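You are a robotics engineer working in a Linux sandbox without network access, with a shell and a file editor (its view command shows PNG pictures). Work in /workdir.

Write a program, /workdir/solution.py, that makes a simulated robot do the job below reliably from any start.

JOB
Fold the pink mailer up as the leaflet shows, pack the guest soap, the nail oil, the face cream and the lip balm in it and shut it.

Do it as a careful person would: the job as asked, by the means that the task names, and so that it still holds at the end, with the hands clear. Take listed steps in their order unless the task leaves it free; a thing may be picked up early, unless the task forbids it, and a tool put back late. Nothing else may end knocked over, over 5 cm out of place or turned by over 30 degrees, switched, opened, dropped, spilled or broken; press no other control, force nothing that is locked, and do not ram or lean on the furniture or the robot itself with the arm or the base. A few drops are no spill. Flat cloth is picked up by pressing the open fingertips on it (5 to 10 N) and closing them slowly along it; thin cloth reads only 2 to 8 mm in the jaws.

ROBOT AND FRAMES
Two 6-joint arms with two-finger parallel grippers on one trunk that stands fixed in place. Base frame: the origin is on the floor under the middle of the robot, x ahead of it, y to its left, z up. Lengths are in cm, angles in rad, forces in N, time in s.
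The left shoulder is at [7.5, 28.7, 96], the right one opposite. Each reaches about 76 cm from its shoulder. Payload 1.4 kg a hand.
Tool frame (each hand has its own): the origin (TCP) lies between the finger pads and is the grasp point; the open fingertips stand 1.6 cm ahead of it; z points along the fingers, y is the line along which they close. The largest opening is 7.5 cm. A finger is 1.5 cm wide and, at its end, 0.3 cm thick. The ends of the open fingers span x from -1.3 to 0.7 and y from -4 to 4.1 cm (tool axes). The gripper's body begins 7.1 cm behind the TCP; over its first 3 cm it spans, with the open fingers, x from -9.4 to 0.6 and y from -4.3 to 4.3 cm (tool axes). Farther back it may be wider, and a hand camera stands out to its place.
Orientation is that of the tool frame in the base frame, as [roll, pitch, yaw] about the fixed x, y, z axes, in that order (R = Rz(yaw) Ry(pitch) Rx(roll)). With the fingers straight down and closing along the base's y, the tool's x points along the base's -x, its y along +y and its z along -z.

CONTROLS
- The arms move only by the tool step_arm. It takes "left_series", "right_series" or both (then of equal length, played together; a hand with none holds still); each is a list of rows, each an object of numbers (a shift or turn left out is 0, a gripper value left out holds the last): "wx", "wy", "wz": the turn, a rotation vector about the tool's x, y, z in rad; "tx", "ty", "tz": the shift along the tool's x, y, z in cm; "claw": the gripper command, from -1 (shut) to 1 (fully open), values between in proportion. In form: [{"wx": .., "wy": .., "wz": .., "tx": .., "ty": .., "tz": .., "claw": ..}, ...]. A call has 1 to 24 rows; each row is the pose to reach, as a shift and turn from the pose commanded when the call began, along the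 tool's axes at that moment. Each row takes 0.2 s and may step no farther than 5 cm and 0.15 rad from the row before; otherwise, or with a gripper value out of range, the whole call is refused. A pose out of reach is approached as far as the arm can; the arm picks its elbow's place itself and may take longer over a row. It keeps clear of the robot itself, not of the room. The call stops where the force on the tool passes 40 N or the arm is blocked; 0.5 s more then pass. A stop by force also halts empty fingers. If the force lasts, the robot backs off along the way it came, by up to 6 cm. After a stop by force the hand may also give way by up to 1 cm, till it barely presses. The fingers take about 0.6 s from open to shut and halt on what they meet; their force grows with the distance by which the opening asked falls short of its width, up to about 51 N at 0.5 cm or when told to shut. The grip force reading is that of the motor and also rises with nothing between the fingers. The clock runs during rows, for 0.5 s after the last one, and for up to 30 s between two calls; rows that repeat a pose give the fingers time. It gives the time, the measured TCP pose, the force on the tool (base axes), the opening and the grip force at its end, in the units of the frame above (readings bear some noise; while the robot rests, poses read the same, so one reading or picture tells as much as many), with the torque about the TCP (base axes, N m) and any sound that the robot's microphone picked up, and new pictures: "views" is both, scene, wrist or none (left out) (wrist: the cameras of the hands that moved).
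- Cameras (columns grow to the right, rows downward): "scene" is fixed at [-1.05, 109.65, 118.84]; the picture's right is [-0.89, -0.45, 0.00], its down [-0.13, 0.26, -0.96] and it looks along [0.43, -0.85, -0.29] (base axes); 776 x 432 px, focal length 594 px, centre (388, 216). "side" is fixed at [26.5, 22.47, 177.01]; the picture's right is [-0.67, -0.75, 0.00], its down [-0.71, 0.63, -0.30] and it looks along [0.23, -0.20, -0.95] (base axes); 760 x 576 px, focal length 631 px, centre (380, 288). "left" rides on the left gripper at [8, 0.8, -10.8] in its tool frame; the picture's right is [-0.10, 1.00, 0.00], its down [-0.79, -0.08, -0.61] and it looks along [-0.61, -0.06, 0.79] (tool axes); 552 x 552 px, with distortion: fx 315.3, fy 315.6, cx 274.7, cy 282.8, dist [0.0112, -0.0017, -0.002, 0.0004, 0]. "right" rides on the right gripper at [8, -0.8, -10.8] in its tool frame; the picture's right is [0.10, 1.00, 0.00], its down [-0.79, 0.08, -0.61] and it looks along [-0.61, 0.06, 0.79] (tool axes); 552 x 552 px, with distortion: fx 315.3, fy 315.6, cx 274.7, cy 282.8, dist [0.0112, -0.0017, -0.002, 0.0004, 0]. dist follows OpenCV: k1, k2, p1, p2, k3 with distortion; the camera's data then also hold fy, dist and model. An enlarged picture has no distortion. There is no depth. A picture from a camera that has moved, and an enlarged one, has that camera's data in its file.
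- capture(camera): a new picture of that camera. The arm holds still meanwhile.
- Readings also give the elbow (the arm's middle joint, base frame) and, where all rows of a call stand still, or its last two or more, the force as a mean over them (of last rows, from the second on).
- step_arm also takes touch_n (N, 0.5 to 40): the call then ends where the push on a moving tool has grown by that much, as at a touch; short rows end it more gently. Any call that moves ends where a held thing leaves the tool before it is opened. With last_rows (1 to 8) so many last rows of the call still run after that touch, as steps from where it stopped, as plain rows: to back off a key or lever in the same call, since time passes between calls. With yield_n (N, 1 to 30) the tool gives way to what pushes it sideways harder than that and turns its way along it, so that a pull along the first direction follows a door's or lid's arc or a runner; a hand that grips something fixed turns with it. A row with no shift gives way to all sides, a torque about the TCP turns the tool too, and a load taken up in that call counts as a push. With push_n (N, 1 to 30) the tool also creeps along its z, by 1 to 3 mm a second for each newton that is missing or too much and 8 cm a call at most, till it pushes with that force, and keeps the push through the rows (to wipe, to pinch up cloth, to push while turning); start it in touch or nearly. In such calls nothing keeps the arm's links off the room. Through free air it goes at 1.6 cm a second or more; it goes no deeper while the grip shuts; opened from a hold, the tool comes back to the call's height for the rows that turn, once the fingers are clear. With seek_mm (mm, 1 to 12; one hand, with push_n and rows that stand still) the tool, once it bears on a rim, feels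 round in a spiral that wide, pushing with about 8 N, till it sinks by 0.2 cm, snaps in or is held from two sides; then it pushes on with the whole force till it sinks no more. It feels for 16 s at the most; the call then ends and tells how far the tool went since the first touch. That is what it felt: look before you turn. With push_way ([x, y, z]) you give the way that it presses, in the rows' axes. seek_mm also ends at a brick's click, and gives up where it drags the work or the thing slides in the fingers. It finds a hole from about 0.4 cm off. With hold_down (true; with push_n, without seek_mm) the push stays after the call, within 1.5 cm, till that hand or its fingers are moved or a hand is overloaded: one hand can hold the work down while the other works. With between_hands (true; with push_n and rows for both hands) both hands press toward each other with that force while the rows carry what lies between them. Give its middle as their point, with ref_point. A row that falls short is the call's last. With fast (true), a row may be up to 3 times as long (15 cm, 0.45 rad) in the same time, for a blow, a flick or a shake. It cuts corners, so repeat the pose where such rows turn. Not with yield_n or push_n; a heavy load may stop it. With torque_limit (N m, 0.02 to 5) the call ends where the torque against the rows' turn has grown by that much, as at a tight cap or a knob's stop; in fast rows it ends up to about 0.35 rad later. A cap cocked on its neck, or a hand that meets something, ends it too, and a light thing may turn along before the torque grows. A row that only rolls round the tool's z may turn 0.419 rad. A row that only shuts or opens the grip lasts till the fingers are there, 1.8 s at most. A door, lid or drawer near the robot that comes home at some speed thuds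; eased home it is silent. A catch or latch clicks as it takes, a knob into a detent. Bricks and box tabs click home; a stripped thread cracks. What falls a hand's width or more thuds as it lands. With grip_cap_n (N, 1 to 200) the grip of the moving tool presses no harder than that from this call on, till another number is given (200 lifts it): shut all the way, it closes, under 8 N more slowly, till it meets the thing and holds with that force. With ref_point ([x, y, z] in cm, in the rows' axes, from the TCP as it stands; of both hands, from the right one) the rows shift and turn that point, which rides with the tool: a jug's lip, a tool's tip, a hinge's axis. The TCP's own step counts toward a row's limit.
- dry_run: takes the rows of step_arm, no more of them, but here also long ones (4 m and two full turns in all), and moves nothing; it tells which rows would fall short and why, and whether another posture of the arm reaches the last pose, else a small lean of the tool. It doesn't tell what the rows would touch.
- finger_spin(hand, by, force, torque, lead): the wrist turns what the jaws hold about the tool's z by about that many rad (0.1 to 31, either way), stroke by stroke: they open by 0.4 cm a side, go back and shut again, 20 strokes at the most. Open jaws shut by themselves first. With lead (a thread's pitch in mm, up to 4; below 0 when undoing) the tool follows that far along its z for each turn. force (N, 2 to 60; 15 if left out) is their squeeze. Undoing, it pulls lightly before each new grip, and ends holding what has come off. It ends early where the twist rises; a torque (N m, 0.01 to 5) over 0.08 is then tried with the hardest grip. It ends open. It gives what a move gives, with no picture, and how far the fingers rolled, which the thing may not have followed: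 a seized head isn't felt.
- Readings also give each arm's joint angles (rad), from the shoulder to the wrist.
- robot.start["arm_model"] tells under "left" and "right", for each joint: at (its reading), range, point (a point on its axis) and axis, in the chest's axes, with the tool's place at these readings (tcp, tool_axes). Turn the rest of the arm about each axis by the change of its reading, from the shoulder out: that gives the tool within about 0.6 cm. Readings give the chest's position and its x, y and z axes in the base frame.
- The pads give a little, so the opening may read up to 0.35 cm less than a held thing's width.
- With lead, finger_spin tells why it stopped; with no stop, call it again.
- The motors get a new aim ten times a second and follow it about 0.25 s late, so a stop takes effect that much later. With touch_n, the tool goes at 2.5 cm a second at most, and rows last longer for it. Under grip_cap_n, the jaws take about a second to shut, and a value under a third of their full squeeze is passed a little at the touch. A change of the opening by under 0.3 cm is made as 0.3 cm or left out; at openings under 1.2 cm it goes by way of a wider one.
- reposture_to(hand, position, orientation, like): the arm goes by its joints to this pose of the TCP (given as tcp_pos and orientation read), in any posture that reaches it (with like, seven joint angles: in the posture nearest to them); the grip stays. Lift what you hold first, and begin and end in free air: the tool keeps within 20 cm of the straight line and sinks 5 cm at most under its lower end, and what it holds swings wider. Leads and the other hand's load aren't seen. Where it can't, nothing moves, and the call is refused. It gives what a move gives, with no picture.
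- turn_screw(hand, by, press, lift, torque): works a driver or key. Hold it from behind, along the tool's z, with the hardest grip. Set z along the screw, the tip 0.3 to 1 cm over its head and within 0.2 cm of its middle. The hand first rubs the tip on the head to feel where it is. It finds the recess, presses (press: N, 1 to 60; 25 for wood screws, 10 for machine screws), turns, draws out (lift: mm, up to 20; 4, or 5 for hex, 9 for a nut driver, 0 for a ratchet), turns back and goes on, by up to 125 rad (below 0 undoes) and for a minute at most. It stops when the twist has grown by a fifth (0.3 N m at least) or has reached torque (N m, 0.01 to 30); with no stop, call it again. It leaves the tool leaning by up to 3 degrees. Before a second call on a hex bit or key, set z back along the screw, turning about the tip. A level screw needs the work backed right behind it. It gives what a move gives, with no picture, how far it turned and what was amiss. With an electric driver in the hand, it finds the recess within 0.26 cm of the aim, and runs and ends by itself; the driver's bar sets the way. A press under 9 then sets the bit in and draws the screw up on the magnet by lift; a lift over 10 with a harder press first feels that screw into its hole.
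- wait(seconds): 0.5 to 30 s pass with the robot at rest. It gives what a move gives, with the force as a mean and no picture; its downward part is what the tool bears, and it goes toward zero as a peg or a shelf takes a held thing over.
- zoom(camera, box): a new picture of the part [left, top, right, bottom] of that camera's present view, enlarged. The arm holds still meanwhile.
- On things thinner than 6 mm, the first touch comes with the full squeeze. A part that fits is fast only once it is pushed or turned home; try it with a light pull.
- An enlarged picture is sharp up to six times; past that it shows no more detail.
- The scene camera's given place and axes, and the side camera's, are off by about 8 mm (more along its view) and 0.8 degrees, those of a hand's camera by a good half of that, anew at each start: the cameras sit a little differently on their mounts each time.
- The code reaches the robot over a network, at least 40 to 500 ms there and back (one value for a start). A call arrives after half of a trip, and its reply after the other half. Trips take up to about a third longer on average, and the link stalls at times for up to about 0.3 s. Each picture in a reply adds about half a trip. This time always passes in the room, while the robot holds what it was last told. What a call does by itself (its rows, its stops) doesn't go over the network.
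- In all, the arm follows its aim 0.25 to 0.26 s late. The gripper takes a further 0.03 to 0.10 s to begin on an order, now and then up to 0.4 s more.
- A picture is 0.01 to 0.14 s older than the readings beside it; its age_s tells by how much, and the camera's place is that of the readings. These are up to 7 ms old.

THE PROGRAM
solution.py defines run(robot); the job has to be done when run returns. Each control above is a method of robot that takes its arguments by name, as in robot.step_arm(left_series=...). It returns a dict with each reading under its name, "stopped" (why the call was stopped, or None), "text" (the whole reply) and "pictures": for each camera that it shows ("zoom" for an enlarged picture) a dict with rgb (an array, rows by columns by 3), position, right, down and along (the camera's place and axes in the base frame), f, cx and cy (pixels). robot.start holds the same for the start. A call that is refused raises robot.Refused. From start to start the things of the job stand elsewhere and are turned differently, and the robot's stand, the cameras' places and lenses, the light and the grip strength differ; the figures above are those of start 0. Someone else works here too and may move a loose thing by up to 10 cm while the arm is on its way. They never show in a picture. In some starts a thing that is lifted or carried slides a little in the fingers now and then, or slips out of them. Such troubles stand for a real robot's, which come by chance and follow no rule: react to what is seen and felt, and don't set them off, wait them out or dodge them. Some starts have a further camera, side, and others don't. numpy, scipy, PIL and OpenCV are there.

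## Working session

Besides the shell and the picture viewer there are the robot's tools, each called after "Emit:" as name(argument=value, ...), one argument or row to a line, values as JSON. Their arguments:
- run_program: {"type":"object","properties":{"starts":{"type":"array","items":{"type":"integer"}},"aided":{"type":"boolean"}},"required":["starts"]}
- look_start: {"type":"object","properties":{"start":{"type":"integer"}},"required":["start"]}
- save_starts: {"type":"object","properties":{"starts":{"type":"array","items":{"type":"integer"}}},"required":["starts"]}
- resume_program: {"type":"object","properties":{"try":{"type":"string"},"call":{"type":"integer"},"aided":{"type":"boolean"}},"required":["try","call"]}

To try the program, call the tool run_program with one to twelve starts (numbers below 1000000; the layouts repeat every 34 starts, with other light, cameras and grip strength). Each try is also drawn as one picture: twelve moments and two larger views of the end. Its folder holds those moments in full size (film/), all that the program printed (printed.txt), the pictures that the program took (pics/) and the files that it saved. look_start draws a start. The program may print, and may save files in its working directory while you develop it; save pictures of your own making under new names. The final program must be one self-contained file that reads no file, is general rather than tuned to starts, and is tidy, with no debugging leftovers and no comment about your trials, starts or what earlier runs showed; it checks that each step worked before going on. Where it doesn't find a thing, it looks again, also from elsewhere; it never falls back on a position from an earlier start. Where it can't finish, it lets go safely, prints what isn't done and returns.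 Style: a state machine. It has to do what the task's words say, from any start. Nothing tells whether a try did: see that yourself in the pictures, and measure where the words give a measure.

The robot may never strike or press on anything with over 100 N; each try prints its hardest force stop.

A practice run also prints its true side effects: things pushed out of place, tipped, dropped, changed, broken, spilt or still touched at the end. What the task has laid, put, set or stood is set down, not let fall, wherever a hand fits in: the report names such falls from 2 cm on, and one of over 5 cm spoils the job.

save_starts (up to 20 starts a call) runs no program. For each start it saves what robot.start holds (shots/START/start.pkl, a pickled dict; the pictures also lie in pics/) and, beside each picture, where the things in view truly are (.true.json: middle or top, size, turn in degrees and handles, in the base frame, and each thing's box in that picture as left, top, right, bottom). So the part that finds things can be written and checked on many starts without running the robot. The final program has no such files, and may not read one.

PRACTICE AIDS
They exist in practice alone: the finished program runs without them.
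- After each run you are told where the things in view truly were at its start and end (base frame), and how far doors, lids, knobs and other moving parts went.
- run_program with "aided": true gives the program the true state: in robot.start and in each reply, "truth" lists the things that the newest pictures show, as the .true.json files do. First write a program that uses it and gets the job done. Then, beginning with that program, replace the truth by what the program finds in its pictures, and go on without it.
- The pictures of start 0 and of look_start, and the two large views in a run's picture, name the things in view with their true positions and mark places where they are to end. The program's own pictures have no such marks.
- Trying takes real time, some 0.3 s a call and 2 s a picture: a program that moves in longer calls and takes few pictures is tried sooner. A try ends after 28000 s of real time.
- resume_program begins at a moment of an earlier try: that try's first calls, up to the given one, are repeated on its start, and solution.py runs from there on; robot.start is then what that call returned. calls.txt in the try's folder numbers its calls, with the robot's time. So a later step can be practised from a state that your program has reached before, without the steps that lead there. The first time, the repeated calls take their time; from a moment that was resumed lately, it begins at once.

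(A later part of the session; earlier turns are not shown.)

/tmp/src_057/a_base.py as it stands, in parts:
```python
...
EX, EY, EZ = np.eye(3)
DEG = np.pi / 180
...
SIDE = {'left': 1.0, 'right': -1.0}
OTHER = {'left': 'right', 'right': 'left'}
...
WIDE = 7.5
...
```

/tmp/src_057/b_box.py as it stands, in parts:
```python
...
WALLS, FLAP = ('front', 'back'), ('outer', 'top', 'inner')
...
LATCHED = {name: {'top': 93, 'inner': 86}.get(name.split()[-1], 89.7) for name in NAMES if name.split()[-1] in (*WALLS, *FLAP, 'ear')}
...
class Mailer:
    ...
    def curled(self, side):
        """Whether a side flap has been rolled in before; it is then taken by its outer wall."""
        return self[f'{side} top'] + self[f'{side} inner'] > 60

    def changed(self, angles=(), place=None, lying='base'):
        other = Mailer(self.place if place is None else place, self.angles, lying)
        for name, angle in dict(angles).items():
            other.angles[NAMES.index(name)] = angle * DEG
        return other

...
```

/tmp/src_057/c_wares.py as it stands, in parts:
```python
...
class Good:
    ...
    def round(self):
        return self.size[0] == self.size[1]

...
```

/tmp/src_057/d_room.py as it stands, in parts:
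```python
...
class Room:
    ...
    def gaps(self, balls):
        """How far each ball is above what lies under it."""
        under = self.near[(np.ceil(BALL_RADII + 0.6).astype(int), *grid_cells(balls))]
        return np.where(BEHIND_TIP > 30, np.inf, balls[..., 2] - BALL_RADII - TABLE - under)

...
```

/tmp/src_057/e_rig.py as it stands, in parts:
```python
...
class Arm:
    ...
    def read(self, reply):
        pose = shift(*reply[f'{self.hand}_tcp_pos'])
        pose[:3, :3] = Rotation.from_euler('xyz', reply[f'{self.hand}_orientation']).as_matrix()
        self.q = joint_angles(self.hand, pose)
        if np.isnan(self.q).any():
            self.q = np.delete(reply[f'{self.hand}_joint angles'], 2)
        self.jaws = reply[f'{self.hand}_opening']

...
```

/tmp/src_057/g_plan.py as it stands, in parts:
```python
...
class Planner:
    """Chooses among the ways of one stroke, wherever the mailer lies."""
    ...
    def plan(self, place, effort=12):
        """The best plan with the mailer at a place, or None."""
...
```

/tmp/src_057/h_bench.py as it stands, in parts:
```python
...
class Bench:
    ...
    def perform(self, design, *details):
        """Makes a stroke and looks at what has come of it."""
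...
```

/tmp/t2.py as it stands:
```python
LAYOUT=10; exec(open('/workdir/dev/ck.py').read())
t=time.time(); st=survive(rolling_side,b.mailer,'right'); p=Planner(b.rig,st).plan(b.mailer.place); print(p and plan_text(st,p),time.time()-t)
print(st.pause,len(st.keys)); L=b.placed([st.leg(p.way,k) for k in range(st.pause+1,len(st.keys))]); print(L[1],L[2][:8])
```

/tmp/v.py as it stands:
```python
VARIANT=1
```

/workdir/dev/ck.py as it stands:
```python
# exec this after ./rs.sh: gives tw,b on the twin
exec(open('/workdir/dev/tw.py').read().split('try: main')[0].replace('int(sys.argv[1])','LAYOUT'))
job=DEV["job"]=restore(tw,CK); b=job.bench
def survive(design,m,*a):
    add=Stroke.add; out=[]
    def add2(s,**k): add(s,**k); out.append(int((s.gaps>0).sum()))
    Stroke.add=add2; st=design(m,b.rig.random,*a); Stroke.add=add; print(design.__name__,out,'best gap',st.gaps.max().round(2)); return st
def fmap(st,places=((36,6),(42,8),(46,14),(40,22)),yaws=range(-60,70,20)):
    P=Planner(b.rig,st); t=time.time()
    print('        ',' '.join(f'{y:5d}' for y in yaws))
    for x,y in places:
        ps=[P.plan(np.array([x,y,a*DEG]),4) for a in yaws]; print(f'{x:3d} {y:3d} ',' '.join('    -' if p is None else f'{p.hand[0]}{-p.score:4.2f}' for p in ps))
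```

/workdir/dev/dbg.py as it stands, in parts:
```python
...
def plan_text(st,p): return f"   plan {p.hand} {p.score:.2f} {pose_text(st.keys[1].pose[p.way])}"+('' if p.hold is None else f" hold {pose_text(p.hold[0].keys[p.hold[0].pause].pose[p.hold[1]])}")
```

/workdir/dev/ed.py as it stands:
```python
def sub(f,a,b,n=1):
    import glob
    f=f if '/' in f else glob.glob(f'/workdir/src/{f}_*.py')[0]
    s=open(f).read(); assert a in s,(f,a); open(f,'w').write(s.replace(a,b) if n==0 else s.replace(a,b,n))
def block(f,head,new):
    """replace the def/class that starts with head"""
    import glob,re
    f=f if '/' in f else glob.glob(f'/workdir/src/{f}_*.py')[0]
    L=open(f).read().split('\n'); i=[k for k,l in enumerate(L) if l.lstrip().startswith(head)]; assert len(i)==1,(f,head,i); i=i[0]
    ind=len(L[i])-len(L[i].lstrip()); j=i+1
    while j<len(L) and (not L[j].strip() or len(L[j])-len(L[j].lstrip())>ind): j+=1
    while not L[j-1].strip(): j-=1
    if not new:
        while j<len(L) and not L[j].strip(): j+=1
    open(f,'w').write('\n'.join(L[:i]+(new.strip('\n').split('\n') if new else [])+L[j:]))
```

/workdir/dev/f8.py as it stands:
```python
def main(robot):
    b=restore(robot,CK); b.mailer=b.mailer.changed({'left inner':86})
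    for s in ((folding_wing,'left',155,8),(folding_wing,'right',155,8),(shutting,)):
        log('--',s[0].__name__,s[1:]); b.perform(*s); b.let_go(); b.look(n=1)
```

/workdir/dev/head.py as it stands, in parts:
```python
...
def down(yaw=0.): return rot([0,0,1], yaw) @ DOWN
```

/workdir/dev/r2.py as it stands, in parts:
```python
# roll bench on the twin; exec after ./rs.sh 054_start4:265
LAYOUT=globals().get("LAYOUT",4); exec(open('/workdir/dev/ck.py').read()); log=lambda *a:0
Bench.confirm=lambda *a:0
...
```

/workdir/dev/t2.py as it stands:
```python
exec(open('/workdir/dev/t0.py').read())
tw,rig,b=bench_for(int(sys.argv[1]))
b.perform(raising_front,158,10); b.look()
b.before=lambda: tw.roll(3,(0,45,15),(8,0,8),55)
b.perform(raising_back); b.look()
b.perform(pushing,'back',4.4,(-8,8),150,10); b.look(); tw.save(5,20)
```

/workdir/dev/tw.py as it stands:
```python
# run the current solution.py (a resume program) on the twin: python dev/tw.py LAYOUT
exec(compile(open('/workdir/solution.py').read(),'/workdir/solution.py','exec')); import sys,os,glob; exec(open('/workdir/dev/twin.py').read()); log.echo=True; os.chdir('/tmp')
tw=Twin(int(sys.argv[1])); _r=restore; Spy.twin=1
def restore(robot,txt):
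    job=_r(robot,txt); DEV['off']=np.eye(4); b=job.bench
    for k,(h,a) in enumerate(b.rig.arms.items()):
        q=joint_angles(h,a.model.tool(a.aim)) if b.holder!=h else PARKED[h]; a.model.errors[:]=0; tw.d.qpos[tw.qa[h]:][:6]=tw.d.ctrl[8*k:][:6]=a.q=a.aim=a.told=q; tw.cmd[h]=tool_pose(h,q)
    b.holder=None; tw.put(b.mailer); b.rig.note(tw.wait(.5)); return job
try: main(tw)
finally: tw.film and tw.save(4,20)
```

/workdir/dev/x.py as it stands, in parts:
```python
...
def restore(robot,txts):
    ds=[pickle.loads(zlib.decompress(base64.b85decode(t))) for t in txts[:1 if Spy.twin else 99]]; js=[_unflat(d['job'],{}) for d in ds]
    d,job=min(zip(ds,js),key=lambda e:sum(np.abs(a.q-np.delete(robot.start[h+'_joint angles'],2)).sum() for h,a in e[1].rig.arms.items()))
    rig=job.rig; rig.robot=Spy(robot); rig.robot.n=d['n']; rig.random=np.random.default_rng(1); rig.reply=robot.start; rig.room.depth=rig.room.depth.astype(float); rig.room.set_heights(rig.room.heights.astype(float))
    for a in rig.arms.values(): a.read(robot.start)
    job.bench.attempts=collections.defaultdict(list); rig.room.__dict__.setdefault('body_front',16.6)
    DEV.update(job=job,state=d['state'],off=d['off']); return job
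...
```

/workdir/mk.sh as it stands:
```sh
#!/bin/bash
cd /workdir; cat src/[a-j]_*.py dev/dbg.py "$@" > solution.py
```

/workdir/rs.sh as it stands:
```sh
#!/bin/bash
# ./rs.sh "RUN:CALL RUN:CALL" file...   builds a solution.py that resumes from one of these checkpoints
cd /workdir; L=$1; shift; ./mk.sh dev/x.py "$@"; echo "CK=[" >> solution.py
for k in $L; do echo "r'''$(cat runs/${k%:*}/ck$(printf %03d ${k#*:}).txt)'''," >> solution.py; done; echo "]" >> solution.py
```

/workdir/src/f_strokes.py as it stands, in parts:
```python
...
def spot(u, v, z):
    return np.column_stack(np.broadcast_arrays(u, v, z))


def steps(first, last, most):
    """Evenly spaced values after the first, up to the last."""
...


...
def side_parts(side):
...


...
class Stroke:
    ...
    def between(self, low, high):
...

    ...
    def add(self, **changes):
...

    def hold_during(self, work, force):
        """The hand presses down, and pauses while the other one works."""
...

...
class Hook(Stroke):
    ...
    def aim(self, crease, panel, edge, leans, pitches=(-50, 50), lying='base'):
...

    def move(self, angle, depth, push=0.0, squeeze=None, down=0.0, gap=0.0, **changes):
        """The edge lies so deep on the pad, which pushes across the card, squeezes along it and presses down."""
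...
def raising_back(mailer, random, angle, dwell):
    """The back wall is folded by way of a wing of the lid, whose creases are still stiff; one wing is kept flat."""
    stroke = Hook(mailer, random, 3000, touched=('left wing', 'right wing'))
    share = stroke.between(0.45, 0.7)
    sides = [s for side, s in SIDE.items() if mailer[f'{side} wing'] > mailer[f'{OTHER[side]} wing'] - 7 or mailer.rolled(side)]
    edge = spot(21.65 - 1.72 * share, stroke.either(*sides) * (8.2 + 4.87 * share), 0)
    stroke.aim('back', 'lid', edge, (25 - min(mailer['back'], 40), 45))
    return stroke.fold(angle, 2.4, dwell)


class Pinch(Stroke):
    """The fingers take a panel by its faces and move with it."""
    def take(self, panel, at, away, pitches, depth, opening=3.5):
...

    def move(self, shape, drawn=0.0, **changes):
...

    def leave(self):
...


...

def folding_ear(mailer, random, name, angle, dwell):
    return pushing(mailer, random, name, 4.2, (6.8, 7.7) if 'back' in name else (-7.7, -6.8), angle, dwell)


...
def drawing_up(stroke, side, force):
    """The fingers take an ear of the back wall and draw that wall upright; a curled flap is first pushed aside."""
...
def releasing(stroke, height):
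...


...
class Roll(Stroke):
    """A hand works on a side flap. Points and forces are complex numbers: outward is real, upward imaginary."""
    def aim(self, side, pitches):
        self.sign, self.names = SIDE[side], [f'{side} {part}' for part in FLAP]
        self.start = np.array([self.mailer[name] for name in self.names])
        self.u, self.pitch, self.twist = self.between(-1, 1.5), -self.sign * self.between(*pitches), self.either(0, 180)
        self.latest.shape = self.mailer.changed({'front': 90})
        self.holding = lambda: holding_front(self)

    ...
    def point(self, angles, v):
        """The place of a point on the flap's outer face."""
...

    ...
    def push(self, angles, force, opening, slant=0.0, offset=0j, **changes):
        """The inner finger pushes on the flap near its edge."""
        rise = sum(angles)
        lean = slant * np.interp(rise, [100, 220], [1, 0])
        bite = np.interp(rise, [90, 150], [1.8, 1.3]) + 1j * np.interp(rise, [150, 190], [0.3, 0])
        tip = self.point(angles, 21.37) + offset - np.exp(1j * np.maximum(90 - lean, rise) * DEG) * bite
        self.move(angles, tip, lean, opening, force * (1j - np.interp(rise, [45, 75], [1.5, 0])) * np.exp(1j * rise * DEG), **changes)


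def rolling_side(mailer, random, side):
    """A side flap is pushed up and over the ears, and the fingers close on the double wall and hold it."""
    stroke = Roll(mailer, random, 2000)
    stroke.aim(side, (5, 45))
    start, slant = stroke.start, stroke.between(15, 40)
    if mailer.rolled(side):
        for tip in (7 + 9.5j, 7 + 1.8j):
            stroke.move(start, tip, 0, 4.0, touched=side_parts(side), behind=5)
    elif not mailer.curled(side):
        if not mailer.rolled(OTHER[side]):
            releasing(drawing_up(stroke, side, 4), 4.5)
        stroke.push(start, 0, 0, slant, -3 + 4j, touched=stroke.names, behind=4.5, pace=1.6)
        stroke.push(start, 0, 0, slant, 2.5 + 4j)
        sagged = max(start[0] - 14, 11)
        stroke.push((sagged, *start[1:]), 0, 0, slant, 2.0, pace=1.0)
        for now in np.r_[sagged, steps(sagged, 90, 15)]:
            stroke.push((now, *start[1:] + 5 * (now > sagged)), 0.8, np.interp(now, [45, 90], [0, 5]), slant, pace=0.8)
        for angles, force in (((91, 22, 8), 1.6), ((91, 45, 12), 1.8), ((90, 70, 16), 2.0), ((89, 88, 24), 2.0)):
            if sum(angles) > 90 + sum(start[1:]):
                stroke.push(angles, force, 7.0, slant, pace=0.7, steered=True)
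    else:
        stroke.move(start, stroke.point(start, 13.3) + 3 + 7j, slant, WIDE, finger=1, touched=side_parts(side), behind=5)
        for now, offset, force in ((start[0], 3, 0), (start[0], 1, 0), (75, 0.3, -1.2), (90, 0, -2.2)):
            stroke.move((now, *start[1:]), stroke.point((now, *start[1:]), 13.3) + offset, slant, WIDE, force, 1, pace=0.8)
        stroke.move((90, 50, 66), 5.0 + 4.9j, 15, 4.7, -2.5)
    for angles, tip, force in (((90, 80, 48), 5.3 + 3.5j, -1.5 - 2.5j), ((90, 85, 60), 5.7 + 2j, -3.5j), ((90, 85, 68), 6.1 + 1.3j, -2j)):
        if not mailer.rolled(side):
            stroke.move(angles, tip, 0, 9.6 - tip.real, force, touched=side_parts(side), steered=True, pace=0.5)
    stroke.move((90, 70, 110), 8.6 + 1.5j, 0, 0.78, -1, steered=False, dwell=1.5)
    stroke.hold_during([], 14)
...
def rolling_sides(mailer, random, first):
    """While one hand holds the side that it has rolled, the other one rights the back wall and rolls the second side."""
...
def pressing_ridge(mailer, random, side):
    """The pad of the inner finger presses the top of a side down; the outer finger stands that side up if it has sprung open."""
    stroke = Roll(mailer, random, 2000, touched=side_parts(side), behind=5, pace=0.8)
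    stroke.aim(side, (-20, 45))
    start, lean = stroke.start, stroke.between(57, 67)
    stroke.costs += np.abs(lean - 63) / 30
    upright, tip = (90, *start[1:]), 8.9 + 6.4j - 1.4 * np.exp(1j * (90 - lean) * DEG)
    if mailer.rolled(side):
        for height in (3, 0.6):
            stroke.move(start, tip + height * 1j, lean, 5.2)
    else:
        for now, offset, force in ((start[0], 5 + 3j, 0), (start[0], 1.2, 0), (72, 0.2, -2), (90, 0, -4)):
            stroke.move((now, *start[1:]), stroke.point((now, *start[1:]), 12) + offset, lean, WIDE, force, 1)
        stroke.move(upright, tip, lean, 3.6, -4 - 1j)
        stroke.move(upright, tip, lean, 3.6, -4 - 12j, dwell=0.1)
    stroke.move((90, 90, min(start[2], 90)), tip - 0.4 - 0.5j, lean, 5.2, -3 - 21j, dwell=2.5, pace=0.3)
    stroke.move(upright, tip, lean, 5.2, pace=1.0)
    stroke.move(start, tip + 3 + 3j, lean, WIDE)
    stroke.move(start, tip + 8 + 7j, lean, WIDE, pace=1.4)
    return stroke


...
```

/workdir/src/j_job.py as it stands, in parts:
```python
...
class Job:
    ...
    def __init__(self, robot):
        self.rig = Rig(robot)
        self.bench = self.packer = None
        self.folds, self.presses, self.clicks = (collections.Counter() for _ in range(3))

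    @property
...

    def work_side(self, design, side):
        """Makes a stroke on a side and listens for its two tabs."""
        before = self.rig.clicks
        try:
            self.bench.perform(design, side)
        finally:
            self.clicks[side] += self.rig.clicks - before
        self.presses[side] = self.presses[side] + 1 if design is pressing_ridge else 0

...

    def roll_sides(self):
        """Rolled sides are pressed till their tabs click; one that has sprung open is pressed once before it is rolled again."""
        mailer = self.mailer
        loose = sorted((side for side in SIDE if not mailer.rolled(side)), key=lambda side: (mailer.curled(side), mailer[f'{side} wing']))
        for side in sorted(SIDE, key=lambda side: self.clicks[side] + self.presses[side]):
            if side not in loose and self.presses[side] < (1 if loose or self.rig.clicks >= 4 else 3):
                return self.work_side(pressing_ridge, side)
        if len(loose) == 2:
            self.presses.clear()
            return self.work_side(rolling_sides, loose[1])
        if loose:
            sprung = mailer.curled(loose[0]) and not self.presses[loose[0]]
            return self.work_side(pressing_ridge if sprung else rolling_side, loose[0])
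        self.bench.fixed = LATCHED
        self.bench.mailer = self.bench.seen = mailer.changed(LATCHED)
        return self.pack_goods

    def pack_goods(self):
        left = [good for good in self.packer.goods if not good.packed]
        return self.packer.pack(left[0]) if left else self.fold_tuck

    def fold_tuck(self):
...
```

```bash
cd /workdir && python - <<'E'
exec(open('/workdir/dev/ed.py').read())
sub('f','''        for tip in (7 + 9.5j, 7 + 1.8j):
            stroke.move(start, tip, 0, 4.0,''','''        for tip in (7.3 + 9.5j, 7.3 + 1.8j):
            stroke.move(start, tip, 0, 3.4,''')
E
./rs.sh 057_start10:301 dev/e60.py /tmp/v.py; timeout 200 python /tmp/t2.py | head -2
```

```text
rolling_side [1512, 485, 219, 219, 219, 219, 219, 219, 219] best gap 0.22
   plan right -2.47 [-0.6,-9.0,2.0] up[-4,0,9] cam[-9,0,-4] hold [-5.6,3.1,3.5] up[0,6,8] cam[0,8,-6] 0.37365126609802246
```

Emit:
resume_program(
  try="057_start10",
  call=301,
  aided=true,
)

```text
start 10: the program ran to its end; ended at 960 s after 35 calls; force stops 0; side effects: none; picture: runs/058_start10/film.png
truly, at the start (base frame, cm): pink mailer middle [44.2, 32.1, 74.1], turned -66.0 degrees; guest soap middle [45.5, -12.7, 75.6], turned 3.0 degrees; pink mailer inside top [44.5, 32.3, 74.3], turned -66.0 degrees; nail oil middle [54.4, -22.3, 75.8], turned 3.0 degrees; face cream middle [54.2, -12.3, 75.9], turned 3.0 degrees; lip balm middle [45.7, -22.7, 75.4], turned 3.0 degrees; pink mailer right front ear middle [41.1, 18.2, 74.1], turned to -0.0 degrees (shut 90.0, open 0.0); pink mailer front wall middle [36.4, 28.7, 74.1], turned to 0.0 degrees (shut 90.0, open 0.0); pink mailer right outer wall middle [49.1, 20.9, 74.1], turned to -0.0 degrees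 (shut 90.0, open 0.0); pink mailer right wall top middle [50.4, 18.0, 74.1], turned to 0.0 degrees (shut 90.0, open 0.0); pink mailer right inner wall middle [51.7, 15.0, 74.1], turned to 0.0 degrees (shut 90.0, open 0.0); pink mailer right back ear middle [56.5, 25.0, 74.1], turned to 0.0 degrees (shut 90.0, open 0.0); pink mailer left front ear middle [31.9, 39.3, 74.1], turned to -0.0 degrees (shut 90.0, open 0.0); pink mailer back wall middle [52.0, 35.6, 74.1], turned to -0.0 degrees (shut 90.0, open 0.0); pink mailer left outer wall middle [39.3, 43.4, 74.1], turned to -0.0 degrees (shut 90.0, open 0.0); pink mailer left wall top middle [38.0, 46.3, 74.1], turned to 0.0 degrees (shut 90.0, open 0.0)
truly, at the end (base frame, cm): pink mailer middle [38.2, 18.8, 74.1], turned -75.0 degrees; guest soap middle [45.5, -12.7, 75.6], turned 3.0 degrees; pink mailer inside top [38.6, 18.9, 74.3], turned -75.0 degrees; nail oil middle [54.4, -22.3, 75.8], turned 3.0 degrees; face cream middle [54.2, -12.3, 75.9], turned 3.0 degrees; lip balm middle [45.7, -22.7, 75.4], turned 3.0 degrees; pink mailer right wall top middle [40.5, 10.1, 80.0], turned to 80.3 degrees (shut 90.0, open 0.0); pink mailer right lid wing middle [46.8, 10.4, 85.5], turned to 0.2 degrees (shut 90.0, open 0.0); pink mailer right inner wall middle [40.4, 10.4, 77.2], turned to 98.9 degrees (shut 90.0, open 0.0); pink mailer right outer wall middle [40.6, 9.7, 77.1], turned to 89.6 degrees (shut 90.0, open 0.0); pink mailer right front ear middle [37.5, 9.3, 76.9], turned to 89.5 degrees (shut 90.0, open 0.0); pink mailer right back ear middle [43.7, 10.9, 77.0], turned to 89.5 degrees (shut 90.0, open 0.0); pink mailer lid middle [44.1, 20.4, 85.4], turned to -0.7 degrees (shut 90.0, open 0.0);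 pink mailer front wall middle [32.8, 17.3, 77.0], turned to 90.6 degrees (shut 90.0, open 0.0); pink mailer back wall middle [43.8, 20.3, 77.1], turned to 87.8 degrees (shut 90.0, open 0.0); pink mailer tuck flap middle [44.5, 20.5, 93.4], turned to -0.0 degrees (shut 90.0, open 0.0)
truly, parts that move: pink mailer right front ear turns from 90 (shut) to 0 (open) degrees: -0 at the start, -5.1 to 144.3 on the way, 89.5 at the end; pink mailer front wall turns from 90 (shut) to 0 (open) degrees: 0 at the start, 0 to 137.2 on the way, 90.6 at the end; pink mailer right outer wall turns from 90 (shut) to 0 (open) degrees: -0 at the start, -0 to 90.4 on the way, 89.6 at the end; pink mailer right wall top turns from 90 (shut) to 0 (open) degrees: 0 at the start, -0.2 to 99.6 on the way, 80.3 at the end; pink mailer right inner wall turns from 90 (shut) to 0 (open) degrees: 0 at the start, 0 to 111.7 on the way, 98.9 at the end; pink mailer right back ear turns from 90 (shut) to 0 (open) degrees: 0 at the start, -3 to 142.4 on the way, 89.5 at the end; pink mailer left front ear turns from 90 (shut) to 0 (open) degrees: -0 at the start, -5.1 to 144.5 on the way, 87.1 at the end; pink mailer back wall turns from 90 (shut) to 0 (open) degrees: -0 at the start, -0 to 89.3 on the way, 87.8 at the end
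304 start ri=108.9 ro=89.8 rt=69.5 tip [ -2.41 -14.25  20.2 ] F [ 0.1 -0.4  0.4] jaw 7.49 0.1 clicks 0 
   plan right -2.46 [-0.6,-9.0,2.0] up[-4,0,9] cam[-9,0,-4] hold [-5.6,3.1,3.5] up[0,6,8] cam[0,8,-6]
316 clamped back=82.6 front=90.9 ri=110.5 ro=90.0 rt=69.6 tip [-0.69 -8.87  1.78] F [ 0.5  0.8 -0.3] jaw 0.91 9.4 clicks 0 
319 cap6 back=82.6 front=90.9 ri=110.5 ro=90.0 rt=69.6 tip [-0.69 -8.87  1.78] F [ 0.5  0.8 -0.3] jaw 0.91 9.5 clicks 0 
322 wait back=82.6 front=90.8 ri=110.5 ro=90.0 rt=69.6 tip [-0.69 -8.87  1.78] F [ 0.5  0.8 -0.3] jaw 0.91 9.0 clicks 0 
325 7 back=82.6 front=90.8 ri=109.2 ro=90.0 rt=70.9 tip [-0.66 -8.71  1.58] F [ 0.   0.4 -6.4] jaw 0.91 9.6 clicks 0 
328 14 back=86.3 front=90.6 ri=100.1 ro=89.7 rt=80.3 tip [-1.11 -8.91  0.35] F [ -1.   -0.1 -10.4] jaw 0.94 8.5 clicks 2 
331 20 back=87.6 front=90.6 ri=100.0 ro=89.8 rt=80.3 tip [-1.37 -9.1  -0.05] F [ -1.2  -0.3 -15.6] jaw 0.94 8.5 clicks 2 
336 released back=87.8 front=90.6 ri=98.9 ro=89.6 rt=80.3 tip [-0.72 -8.58  9.55] F [-0.3 -0.   1.3] jaw 7.03 0.0 clicks 2
```

```bash
cd /workdir; echo "VARIANT=2" > /tmp/v.py; ./rs.sh 057_start10:301 dev/e60.py /tmp/v.py
```

```text
(no output)
```

Emit:
resume_program(
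  try="057_start10",
  call=301,
  aided=true,
)

```text
start 10: the program ran to its end; ended at 953 s after 28 calls; force stops 0; side effects: none; picture: runs/059_start10/film.png
truly, at the start (base frame, cm): pink mailer middle [44.2, 32.1, 74.1], turned -66.0 degrees; guest soap middle [45.5, -12.7, 75.6], turned 3.0 degrees; pink mailer inside top [44.5, 32.3, 74.3], turned -66.0 degrees; nail oil middle [54.4, -22.3, 75.8], turned 3.0 degrees; face cream middle [54.2, -12.3, 75.9], turned 3.0 degrees; lip balm middle [45.7, -22.7, 75.4], turned 3.0 degrees; pink mailer right front ear middle [41.1, 18.2, 74.1], turned to -0.0 degrees (shut 90.0, open 0.0); pink mailer front wall middle [36.4, 28.7, 74.1], turned to 0.0 degrees (shut 90.0, open 0.0); pink mailer right outer wall middle [49.1, 20.9, 74.1], turned to -0.0 degrees (shut 90.0, open 0.0); pink mailer right wall top middle [50.4, 18.0, 74.1], turned to 0.0 degrees (shut 90.0, open 0.0); pink mailer right inner wall middle [51.7, 15.0, 74.1], turned to 0.0 degrees (shut 90.0, open 0.0); pink mailer right back ear middle [56.5, 25.0, 74.1], turned to 0.0 degrees (shut 90.0, open 0.0); pink mailer left front ear middle [31.9, 39.3, 74.1], turned to -0.0 degrees (shut 90.0, open 0.0); pink mailer back wall middle [52.0, 35.6, 74.1], turned to -0.0 degrees (shut 90.0, open 0.0); pink mailer left outer wall middle [39.3, 43.4, 74.1], turned to -0.0 degrees (shut 90.0, open 0.0); pink mailer left wall top middle [38.0, 46.3, 74.1], turned to 0.0 degrees (shut 90.0, open 0.0)
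truly, at the end (base frame, cm): pink mailer middle [37.9, 18.6, 74.1], turned -75.0 degrees; guest soap middle [45.5, -12.7, 75.6], turned 3.0 degrees; pink mailer inside top [38.3, 18.7, 74.3], turned -75.0 degrees; nail oil middle [54.4, -22.3, 75.8], turned 3.0 degrees; face cream middle [54.2, -12.3, 75.9], turned 3.0 degrees; lip balm middle [45.7, -22.7, 75.4], turned 3.0 degrees; pink mailer right wall top middle [40.2, 9.9, 80.0], turned to 81.5 degrees (shut 90.0, open 0.0); pink mailer right lid wing middle [46.5, 10.2, 85.5], turned to 0.2 degrees (shut 90.0, open 0.0); pink mailer right inner wall middle [40.1, 10.2, 77.2], turned to 97.7 degrees (shut 90.0, open 0.0); pink mailer right outer wall middle [40.3, 9.5, 77.1], turned to 89.6 degrees (shut 90.0, open 0.0); pink mailer right front ear middle [37.2, 9.1, 76.9], turned to 89.5 degrees (shut 90.0, open 0.0); pink mailer right back ear middle [43.3, 10.7, 77.0], turned to 89.5 degrees (shut 90.0, open 0.0); pink mailer lid middle [43.8, 20.1, 85.4], turned to -0.8 degrees (shut 90.0, open 0.0); pink mailer front wall middle [32.5, 17.2, 77.0], turned to 91.0 degrees (shut 90.0, open 0.0); pink mailer back wall middle [43.5, 20.0, 77.1], turned to 87.8 degrees (shut 90.0, open 0.0); pink mailer tuck flap middle [44.2, 20.3, 93.4], turned to -0.0 degrees (shut 90.0, open 0.0)
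truly, parts that move: pink mailer right front ear turns from 90 (shut) to 0 (open) degrees: -0 at the start, -0 to 89.8 on the way, 89.5 at the end; pink mailer front wall turns from 90 (shut) to 0 (open) degrees: 0 at the start, 0 to 91.3 on the way, 91 at the end; pink mailer right outer wall turns from 90 (shut) to 0 (open) degrees: -0 at the start, -0 to 90.3 on the way, 89.6 at the end; pink mailer right wall top turns from 90 (shut) to 0 (open) degrees: 0 at the start, 0 to 81.5 on the way, 81.5 at the end; pink mailer right inner wall turns from 90 (shut) to 0 (open) degrees: 0 at the start, 0 to 110.2 on the way, 97.7 at the end; pink mailer right back ear turns from 90 (shut) to 0 (open) degrees: 0 at the start, 0 to 89.8 on the way, 89.5 at the end; pink mailer left front ear turns from 90 (shut) to 0 (open) degrees: -0 at the start, -0 to 87.7 on the way, 87.5 at the end; pink mailer back wall turns from 90 (shut) to 0 (open) degrees: -0 at the start, -0 to 88.7 on the way, 87.8 at the end
304 start ri=108.9 ro=89.8 rt=69.5 tip [ -2.39 -14.27  20.23] F [ 0.2 -0.2  0.3] jaw 7.49 0.0 clicks 0 
   plan right -2.46 [-0.6,-9.0,2.0] up[-4,0,9] cam[-9,0,-4] hold [-5.6,3.1,3.5] up[0,6,8] cam[0,8,-6]
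316 clamped back=82.7 front=91.1 ri=110.1 ro=90.0 rt=70.0 tip [-0.73 -8.77  1.85] F [ 0.3  0.7 -0.3] jaw 0.91 12.0 clicks 0 
319 14 back=82.9 front=91.1 ri=102.7 ro=89.9 rt=77.6 tip [-1.02 -8.91  1.32] F [ -0.1   0.5 -13.1] jaw 0.91 13.0 clicks 0 
322 20 back=87.3 front=91.1 ri=99.7 ro=90.0 rt=80.7 tip [-1.3  -9.13  0.74] F [ -0.5   0.4 -17.9] jaw 0.91 15.2 clicks 2 
325 26 back=87.6 front=91.1 ri=98.9 ro=90.3 rt=81.5 tip [-1.6  -9.27 -0.5 ] F [ -1.8  -0.4 -20.7] jaw 0.91 14.2 clicks 2 
329 released back=87.8 front=91.0 ri=97.7 ro=89.6 rt=81.5 tip [-0.65 -8.56  9.6 ] F [-0.   0.2  0.9] jaw 7.03 0.1 clicks 2
```

```bash
cd /workdir; cat > /tmp/e2.py <<'E'
exec(open('/workdir/dev/ed.py').read())
block('f','def rolling_side(','''
def rolling_side(mailer, random, side):
    """A side flap is pushed up and over the ears, and the fingers close on the double wall and press down.

    Once both walls stand upright, they press so hard that they slide and draw the tabs into their slots.
    """
    stroke = Roll(mailer, random, 2000)
    stroke.aim(side, (5, 45))
    if mailer.rolled(side):
        for tip in (7.3 + 9.5j, 7.3 + 1.8j):
            stroke.move(stroke.start, tip, 0, 3.4, touched=side_parts(side), behind=5)
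    else:
        (stroke.stand_up if mailer.curled(side) else stroke.curl)(stroke.between(15, 40))
        for angles, tip, force in (((90, 80, 48), 5.3 + 3.5j, -1.5 - 2.5j), ((90, 85, 60), 5.7 + 2j, -3.5j), ((90, 85, 68), 6.1 + 1.3j, -2j)):
            stroke.move(angles, tip, 0, 9.6 - tip.real, force, touched=side_parts(side), steered=True, pace=0.5)
    stroke.move((90, 70, 110), 8.6 + 1.7j, 0, 0.78, -1, steered=False, dwell=1.5, pace=0.5)
    stroke.hold_during([], 21 if any(map(mailer.rolled, SIDE)) else 14)
    stroke.add(force=0.0)
    for opening, tip in ((1.6, 9.8 + 1.7j), (7.0, 9.9 + 1.9j), (7.0, 9.9 + 5j), (7.0, 12 + 10j)):
        stroke.move((90, 80, 100), tip, 0, opening, finger=1, pace=1.0)
    return stroke
''')
sub('f','''        self.sign, self.names = SIDE[side], [f'{side} {part}' for part in FLAP]''','''        self.side, self.sign, self.names = side, SIDE[side], [f'{side} {part}' for part in FLAP]''')
sub('f','''* np.exp(1j * rise * DEG), **changes)

''','''* np.exp(1j * rise * DEG), **changes)

    def curl(self, slant):
        """Scoops a straight flap up and bends it over the ears."""
        start = self.start
        if not self.mailer.rolled(OTHER[self.side]):
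            releasing(drawing_up(self, self.side, 4), 4.5)
        self.push(start, 0, 0, slant, -3 + 4j, touched=self.names, behind=4.5, pace=1.6)
        self.push(start, 0, 0, slant, 2.5 + 4j)
        sagged = max(start[0] - 14, 11)
        self.push((sagged, *start[1:]), 0, 0, slant, 2.0, pace=1.0)
        for now in np.r_[sagged, steps(sagged, 90, 15)]:
            self.push((now, *start[1:] + 5 * (now > sagged)), 0.8, np.interp(now, [45, 90], [0, 5]), slant, pace=0.8)
        for angles, force in (((91, 22, 8), 1.6), ((91, 45, 12), 1.8), ((90, 70, 16), 2.0), ((89, 88, 24), 2.0)):
            if sum(angles) > 90 + sum(start[1:]):
                self.push(angles, force, 7.0, slant, pace=0.7, steered=True)

    def stand_up(self, slant):
        """The outer finger stands a curled flap up, and the inner one comes down on it."""
        start = self.start
        self.move(start, self.point(start, 13.3) + 3 + 7j, slant, WIDE, finger=1, touched=side_parts(self.side), behind=5)
        for now, offset, force in ((start[0], 3, 0), (start[0], 1, 0), (75, 0.3, -1.2), (90, 0, -2.2)):
            self.move((now, *start[1:]), self.point((now, *start[1:]), 13.3) + offset, slant, WIDE, force, 1, pace=0.8)
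        self.move((90, 50, 66), 5.0 + 4.9j, 15, 4.7, -2.5)

''')
sub('f','''        for now, offset, force in ((start[0], 5 + 3j, 0), (start[0], 1.2, 0), (72, 0.2, -2), (90, 0, -4)):
''','''        for low in (19 + 3j, 16.8 + 0.6j, 13.5 + 0.6j) if start[0] < 42 else (stroke.point(start, 12) + 5 + 3j,):
            stroke.move(start, low, lean, WIDE, finger=1)
        for now, offset, force in ((max(start[0], 42), 1.2, 0), (72, 0.2, -2), (90, 0, -4)):
''')
sub('f','''whose creases are still stiff; one wing is kept flat."""''','''whose creases are still stiff."""''')
sub('f','''if mailer[f'{side} wing'] > mailer[f'{OTHER[side]} wing'] - 7 or mailer.rolled(side)]''','''if mailer[f'{side} wing'] < mailer[f'{OTHER[side]} wing'] + 18]''')
sub('f','''def folding_ear(''','''def flattening_wing(mailer, random, side):
    """The fingers take a wing that has got bent and turn it back."""
    stroke, name, s = Pinch(mailer, random, 3000), f'{side} wing', SIDE[side]
    stroke.take(name, spot(stroke.between(17, 19.5), 13.07 * s, 0), s * EY, (-85, 85), 2.8, 4.5)
    for now in steps(mailer[name], -15, 20):
        stroke.move(mailer.changed({name: now}), dwell=12 * (now == -15))
    stroke.move(mailer.changed({name: 6}))
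    return stroke.leave()


def folding_ear(''')
sub('j','''        self.folds, self.presses, self.clicks = (collections.Counter() for _ in range(3))
''','''        self.folds, self.mends, self.pinches = (collections.Counter() for _ in range(3))
        self.latched, self.last_stroke = set(), {}
''')
block('j','def work_side(','''
    def mend(self, loose):
        """Puts a panel right that would be in the way of rolling these sides, twice at the most; tells whether there was one."""
        for side in loose:
            wing, outer, ears = f'{side} wing', f'{side} outer', [f'{side} {wall} ear' for wall in WALLS]
            faults = [(ear, self.mailer[ear] < 68, (folding_ear, ear, 143, 10)) for ear in ears]
            faults += [(outer, self.mailer[outer] < 16, (tilting, side, 60)),
                       (wing, self.mailer[wing] > (16 if side == loose[-1] else 9), (flattening_wing, side))]
            for name, amiss, stroke in faults:
                if amiss and self.mends[name] < 2:
                    self.mends[name] += 1
                    self.bench.perform(*stroke)
                    return True
        return False

    def work_side(self, design, side):
        stroke, self.last_stroke[side] = (design, self.mailer.rolled(side)), None
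        self.bench.perform(design, side)
        self.last_stroke[side] = stroke

    def pressed(self, side):
        return self.last_stroke.get(side) == (pressing_ridge, self.mailer.rolled(side))

    def seated(self, side):
        """Tells whether a rolled side has been pressed home, and else works on it; it is pinched anew if its tabs have not clicked."""
        if side not in self.latched and self.pinches[side] < 1 + self.pressed(side):
            self.pinches[side] += 1
            return self.work_side(rolling_side, side)
        return self.pressed(side) or self.work_side(pressing_ridge, side)
''')
block('j','def roll_sides(','''
    def roll_sides(self):
        """Both sides are rolled in one go; one that springs open is pressed and then rolled again."""
        mailer = self.mailer
        rolled = set(filter(mailer.rolled, SIDE))
        loose = sorted(set(SIDE) - rolled, key=lambda side: (mailer.curled(side), mailer[f'{side} wing'], side))
        self.latched = rolled if self.rig.clicks >= 2 * len(rolled) else self.latched & rolled
        for side in loose:
            self.pinches[side] = 0
        if not all(map(self.seated, sorted(rolled, key=lambda side: (side in self.latched, side)))) or self.mend(loose):
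            return None
        if len(loose) == 2:
            self.last_stroke.clear()
            return self.bench.perform(rolling_sides, loose[1])
        if loose:
            sprung = mailer.curled(loose[0]) and not self.pressed(loose[0])
            return self.work_side(pressing_ridge if sprung else rolling_side, loose[0])
        self.bench.fixed = LATCHED
        self.bench.mailer = self.bench.seen = mailer.changed(LATCHED)
        return self.pack_goods
''')
sub('/workdir/dev/x.py',"job.bench.attempts=collections.defaultdict(list);","job.bench.attempts=collections.defaultdict(list); [job.__dict__.setdefault(k,v) for k,v in dict(mends=collections.Counter(),pinches=collections.Counter(),latched=set(),last_stroke={}).items()];")
E
python /tmp/e2.py; cat > /tmp/t3.py <<'E'
LAYOUT=10; exec(open('/workdir/dev/ck.py').read())
t=time.time(); st=survive(rolling_sides,b.mailer,'left'); p=Planner(b.rig,st).plan(b.mailer.place); print(p and plan_text(st,p),time.time()-t)
for s in st.sequels: print((s.gaps>0).sum(), s.gaps.max().round(2))
m=b.mailer.changed({'right outer':22,'left outer':90,'left top':93,'left inner':86,'back':88,'front':91})
t=time.time(); st=survive(pressing_ridge,m,'right'); p=Planner(b.rig,st).plan(b.mailer.place); print(p and plan_text(st,p),time.time()-t)
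m=m.changed({'right outer':3,'right front ear':55})
for d,a in ((tilting,('right',60)),(folding_ear,('right front ear',143,10))):
    t=time.time(); st=survive(d,m,*a); p=Planner(b.rig,st).plan(b.mailer.place); print(p and plan_text(st,p),time.time()-t)
E
./rs.sh 057_start10:351; timeout 300 python /tmp/t3.py
cat > /tmp/t4.py <<'E'
LAYOUT=14; exec(open('/workdir/dev/ck.py').read())
for side in SIDE:
    m=b.mailer.changed({'left wing':0,side+' wing':30})
    t=time.time(); st=survive(flattening_wing,m,side); p=Planner(b.rig,st).plan(b.mailer.place); print(p and plan_text(st,p),time.time()-t); fmap(st,((38,18),(44,8)))
for w in (0,8,12,16,20):
    m=b.mailer.changed({'left wing':w}); st=rolling_sides(m,b.rig.random,'left'); print(w,(st.gaps>0).sum(),st.gaps.max().round(2))
    m=m.changed({'left outer':51,'left top':55,'left inner':62,'right outer':90,'right top':93,'right inner':86,'back':88,'front':91})
    for d in (pressing_ridge,rolling_side): st=d(m,b.rig.random,'left'); print('   ',(st.gaps>0).sum(),st.gaps.max().round(2))
E
./rs.sh 057_start14:438; timeout 300 python /tmp/t4.py
```

```text
rolling_sides [1980, 1682, 1661, 1660, 1652, 1478, 848, 591, 571, 425, 425, 425, 425, 425, 425, 425, 245, 230, 230, 101, 97, 69, 69, 69, 69, 2000, 2000, 1748, 1627, 1406, 1329, 1297, 1297, 1242, 1242, 1242, 1242, 1989, 1381, 1337, 1335, 1320, 1233, 466, 419, 409, 261, 261, 261, 261, 261, 261, 261] best gap 0.42
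None 1.000603437423706
69 1.63
1242 2.68
261 0.32
pressing_ridge [2000, 2000, 1803, 1679, 1450, 1390, 1353, 1353, 1294, 1294, 1291, 1291] best gap 2.74
None 0.2874174118041992
tilting [500, 355, 323, 317, 309, 290, 260, 260, 260, 260, 260, 260, 260] best gap 3.01
   plan left -0.30 [-5.6,-2.8,3.5] up[0,7,7] cam[0,7,-7] 0.05904984474182129
folding_ear [18009, 2075, 1023, 169, 0, 0, 0, 0, 0, 0, 0, 0, 0] best gap -0.0
None 1.0361652374267578
flattening_wing [1995, 1291, 1161, 1159, 1159, 1159, 1159, 1159, 1159] best gap 4.23
None 0.1370713710784912
           -60   -40   -20     0    20    40    60
 38  18      -     -     -     -     - l-0.00 l0.45
 44   8      -     -     -     -     - l-0.00 l-0.00
flattening_wing [1985, 1289, 1144, 1142, 1142, 1142, 1140, 1140, 1140] best gap 4.32
None 0.1387021541595459
           -60   -40   -20     0    20    40    60
 38  18  r0.32 r-0.00 r-0.00     -     -     -     -
 44   8  r-0.00 r-0.00 r-0.00     -     -     -     -
0 80 0.41
    1236 2.77
    333 0.36
8 44 0.34
    1243 2.7
    244 0.31
12 43 0.29
    1219 2.69
    199 0.27
16 33 0.29
    1215 2.66
    156 0.24
20 13 0.27
    1206 2.7
    111 0.19
```

```bash
cd /workdir && cat > /tmp/t3.py <<'E'
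LAYOUT=10; exec(open('/workdir/dev/ck.py').read())
PL=((39,15),(42,8),(44,20))
for s in SIDE: st=rolling_sides(b.mailer,b.rig.random,s); fmap(st,PL,range(-30,40,10))
m=b.mailer.changed({'right outer':22,'left outer':90,'left top':93,'left inner':86,'back':88,'front':91})
st=pressing_ridge(m,b.rig.random,'right'); fmap(st,PL,range(-30,40,10))
for o in (3,25):
    m=m.changed({'right outer':o,'right front ear':55})
    st=survive(pushing,m,'right front ear',3.3,(-10.3,-9.3),125,10); fmap(st,PL[:1])
E
./rs.sh 057_start10:351; timeout 400 python /tmp/t3.py
```

```text
           -30   -20   -10     0    10    20    30
 39  15      -     -     -     -     -     -     -
 42   8      -     -     -     -     -     -     -
 44  20      -     -     - l3.02 l2.59 l2.44 l3.17
           -30   -20   -10     0    10    20    30
 39  15      -     -     -     -     -     -     -
 42   8      -     - r2.68     -     - r3.53     -
 44  20      -     -     - r3.22 r3.09     -     -
           -30   -20   -10     0    10    20    30
 39  15      - r1.23 r1.46     -     -     -     -
 42   8      -     -     -     -     -     -     -
 44  20  r0.78 r0.53 r0.98     -     - r0.81 r0.52
pushing [19925, 3901, 2048, 724, 143, 47, 34, 34, 34, 34, 32, 32] best gap 0.52
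           -60   -40   -20     0    20    40    60
 39  15      -     -     -     -     - r2.58     -
pushing [20049, 677, 301, 83, 1, 0, 0, 0, 0, 0, 0, 0] best gap -0.0
           -60   -40   -20     0    20    40    60
 39  15      -     -     -     -     -     -     -
```

```bash
cd /workdir && cat > /tmp/e3.py <<'E'
exec(open('/workdir/dev/ed.py').read())
sub('f','(19 + 3j, 16.8 + 0.6j, 13.5 + 0.6j)','(17.5 + 4j, 16.3 + 0.7j, 13.5 + 0.7j)')
block('j','def mend(','''
    def mend(self, loose):
        """Puts a panel right that would be in the way of rolling these sides, twice at the most; tells whether there was one."""
        for side in loose:
            outer, wing = f'{side} outer', f'{side} wing'
            for name, amiss, stroke in ((outer, self.mailer[outer] < 16, (tilting, side, 60)),
                                        (wing, self.mailer[wing] > (16 if side == loose[-1] else 9), (flattening_wing, side))):
                if amiss and self.mends[name] < 2:
                    self.mends[name] += 1
                    self.bench.perform(*stroke)
                    return True
        return False
''')
E
python /tmp/e3.py; printf "WATCH=('roll_sides',); STOP='pack_goods'\n" > /tmp/v.py; ./rs.sh 057_start10:351 /tmp/v.py
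```

```text
(no output)
```

Emit:
resume_program(
  try="057_start10",
  call=351,
  aided=true,
)

```text
start 10: the program ran to its end; ended at 1412 s after 141 calls; force stops 0; side effects: none; picture: runs/060_start10/film.png
truly, at the start (base frame, cm): pink mailer middle [44.2, 32.1, 74.1], turned -66.0 degrees; guest soap middle [45.5, -12.7, 75.6], turned 3.0 degrees; pink mailer inside top [44.5, 32.3, 74.3], turned -66.0 degrees; nail oil middle [54.4, -22.3, 75.8], turned 3.0 degrees; face cream middle [54.2, -12.3, 75.9], turned 3.0 degrees; lip balm middle [45.7, -22.7, 75.4], turned 3.0 degrees; pink mailer right front ear middle [41.1, 18.2, 74.1], turned to -0.0 degrees (shut 90.0, open 0.0); pink mailer front wall middle [36.4, 28.7, 74.1], turned to 0.0 degrees (shut 90.0, open 0.0); pink mailer right outer wall middle [49.1, 20.9, 74.1], turned to -0.0 degrees (shut 90.0, open 0.0); pink mailer right wall top middle [50.4, 18.0, 74.1], turned to 0.0 degrees (shut 90.0, open 0.0); pink mailer right inner wall middle [51.7, 15.0, 74.1], turned to 0.0 degrees (shut 90.0, open 0.0); pink mailer right back ear middle [56.5, 25.0, 74.1], turned to 0.0 degrees (shut 90.0, open 0.0); pink mailer left front ear middle [31.9, 39.3, 74.1], turned to -0.0 degrees (shut 90.0, open 0.0); pink mailer back wall middle [52.0, 35.6, 74.1], turned to -0.0 degrees (shut 90.0, open 0.0); pink mailer left outer wall middle [39.3, 43.4, 74.1], turned to -0.0 degrees (shut 90.0, open 0.0); pink mailer left wall top middle [38.0, 46.3, 74.1], turned to 0.0 degrees (shut 90.0, open 0.0)
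truly, at the end (base frame, cm): pink mailer middle [39.2, 21.0, 74.1], turned -75.0 degrees; guest soap middle [45.5, -12.7, 75.6], turned 3.0 degrees; pink mailer inside top [39.6, 21.1, 74.3], turned -75.0 degrees; nail oil middle [54.4, -22.3, 75.8], turned 3.0 degrees; face cream middle [54.2, -12.3, 75.9], turned 3.0 degrees; lip balm middle [45.7, -22.7, 75.4], turned 3.0 degrees; pink mailer tuck flap middle [45.3, 22.6, 93.5], turned to -0.0 degrees (shut 90.0, open 0.0); pink mailer left lid wing middle [42.3, 32.5, 85.5], turned to 1.3 degrees (shut 90.0, open 0.0); pink mailer right wall top middle [41.5, 12.3, 79.9], turned to 92.9 degrees (shut 90.0, open 0.0); pink mailer lid middle [45.0, 22.6, 85.4], turned to -0.2 degrees (shut 90.0, open 0.0); pink mailer right lid wing middle [47.7, 12.6, 85.5], turned to 0.2 degrees (shut 90.0, open 0.0); pink mailer left inner wall middle [36.6, 30.5, 79.8], turned to 62.9 degrees (shut 90.0, open 0.0); pink mailer left wall top middle [35.8, 33.3, 79.0], turned to 55.8 degrees (shut 90.0, open 0.0); pink mailer front wall middle [33.8, 19.5, 77.0], turned to 91.2 degrees (shut 90.0, open 0.0); pink mailer right inner wall middle [41.4, 12.6, 77.1], turned to 86.4 degrees (shut 90.0, open 0.0); pink mailer right outer wall middle [41.6, 12.0, 77.1], turned to 89.5 degrees (shut 90.0, open 0.0)
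truly, parts that move: pink mailer right front ear turns from 90 (shut) to 0 (open) degrees: -0 at the start, -0 to 90 on the way, 89.5 at the end; pink mailer front wall turns from 90 (shut) to 0 (open) degrees: 0 at the start, 0 to 91.6 on the way, 91.2 at the end; pink mailer right outer wall turns from 90 (shut) to 0 (open) degrees: -0 at the start, -0 to 90.4 on the way, 89.5 at the end; pink mailer right wall top turns from 90 (shut) to 0 (open) degrees: 0 at the start, 0 to 98.2 on the way, 92.9 at the end; pink mailer right inner wall turns from 90 (shut) to 0 (open) degrees: 0 at the start, 0 to 110 on the way, 86.4 at the end; pink mailer right back ear turns from 90 (shut) to 0 (open) degrees: 0 at the start, 0 to 90.5 on the way, 89.5 at the end; pink mailer left front ear turns from 90 (shut) to 0 (open) degrees: -0 at the start, -0 to 90 on the way, 87.6 at the end; pink mailer back wall turns from 90 (shut) to 0 (open) degrees: -0 at the start, -0 to 88.7 on the way, 88 at the end
'])))).decode())
                                                                                       ~~~~~~~~~~~~^^^^^^^^^^^^^^^^^^^^^^^^^^^^^^^^^^^^^^^^^^^^^^^^^^^^^^^^^^^^^^^^^
_pickle.PicklingError: Can't pickle <function pressing_ridge at 0x7f21bb8a6840>: import of module '<run_path>' failed
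```

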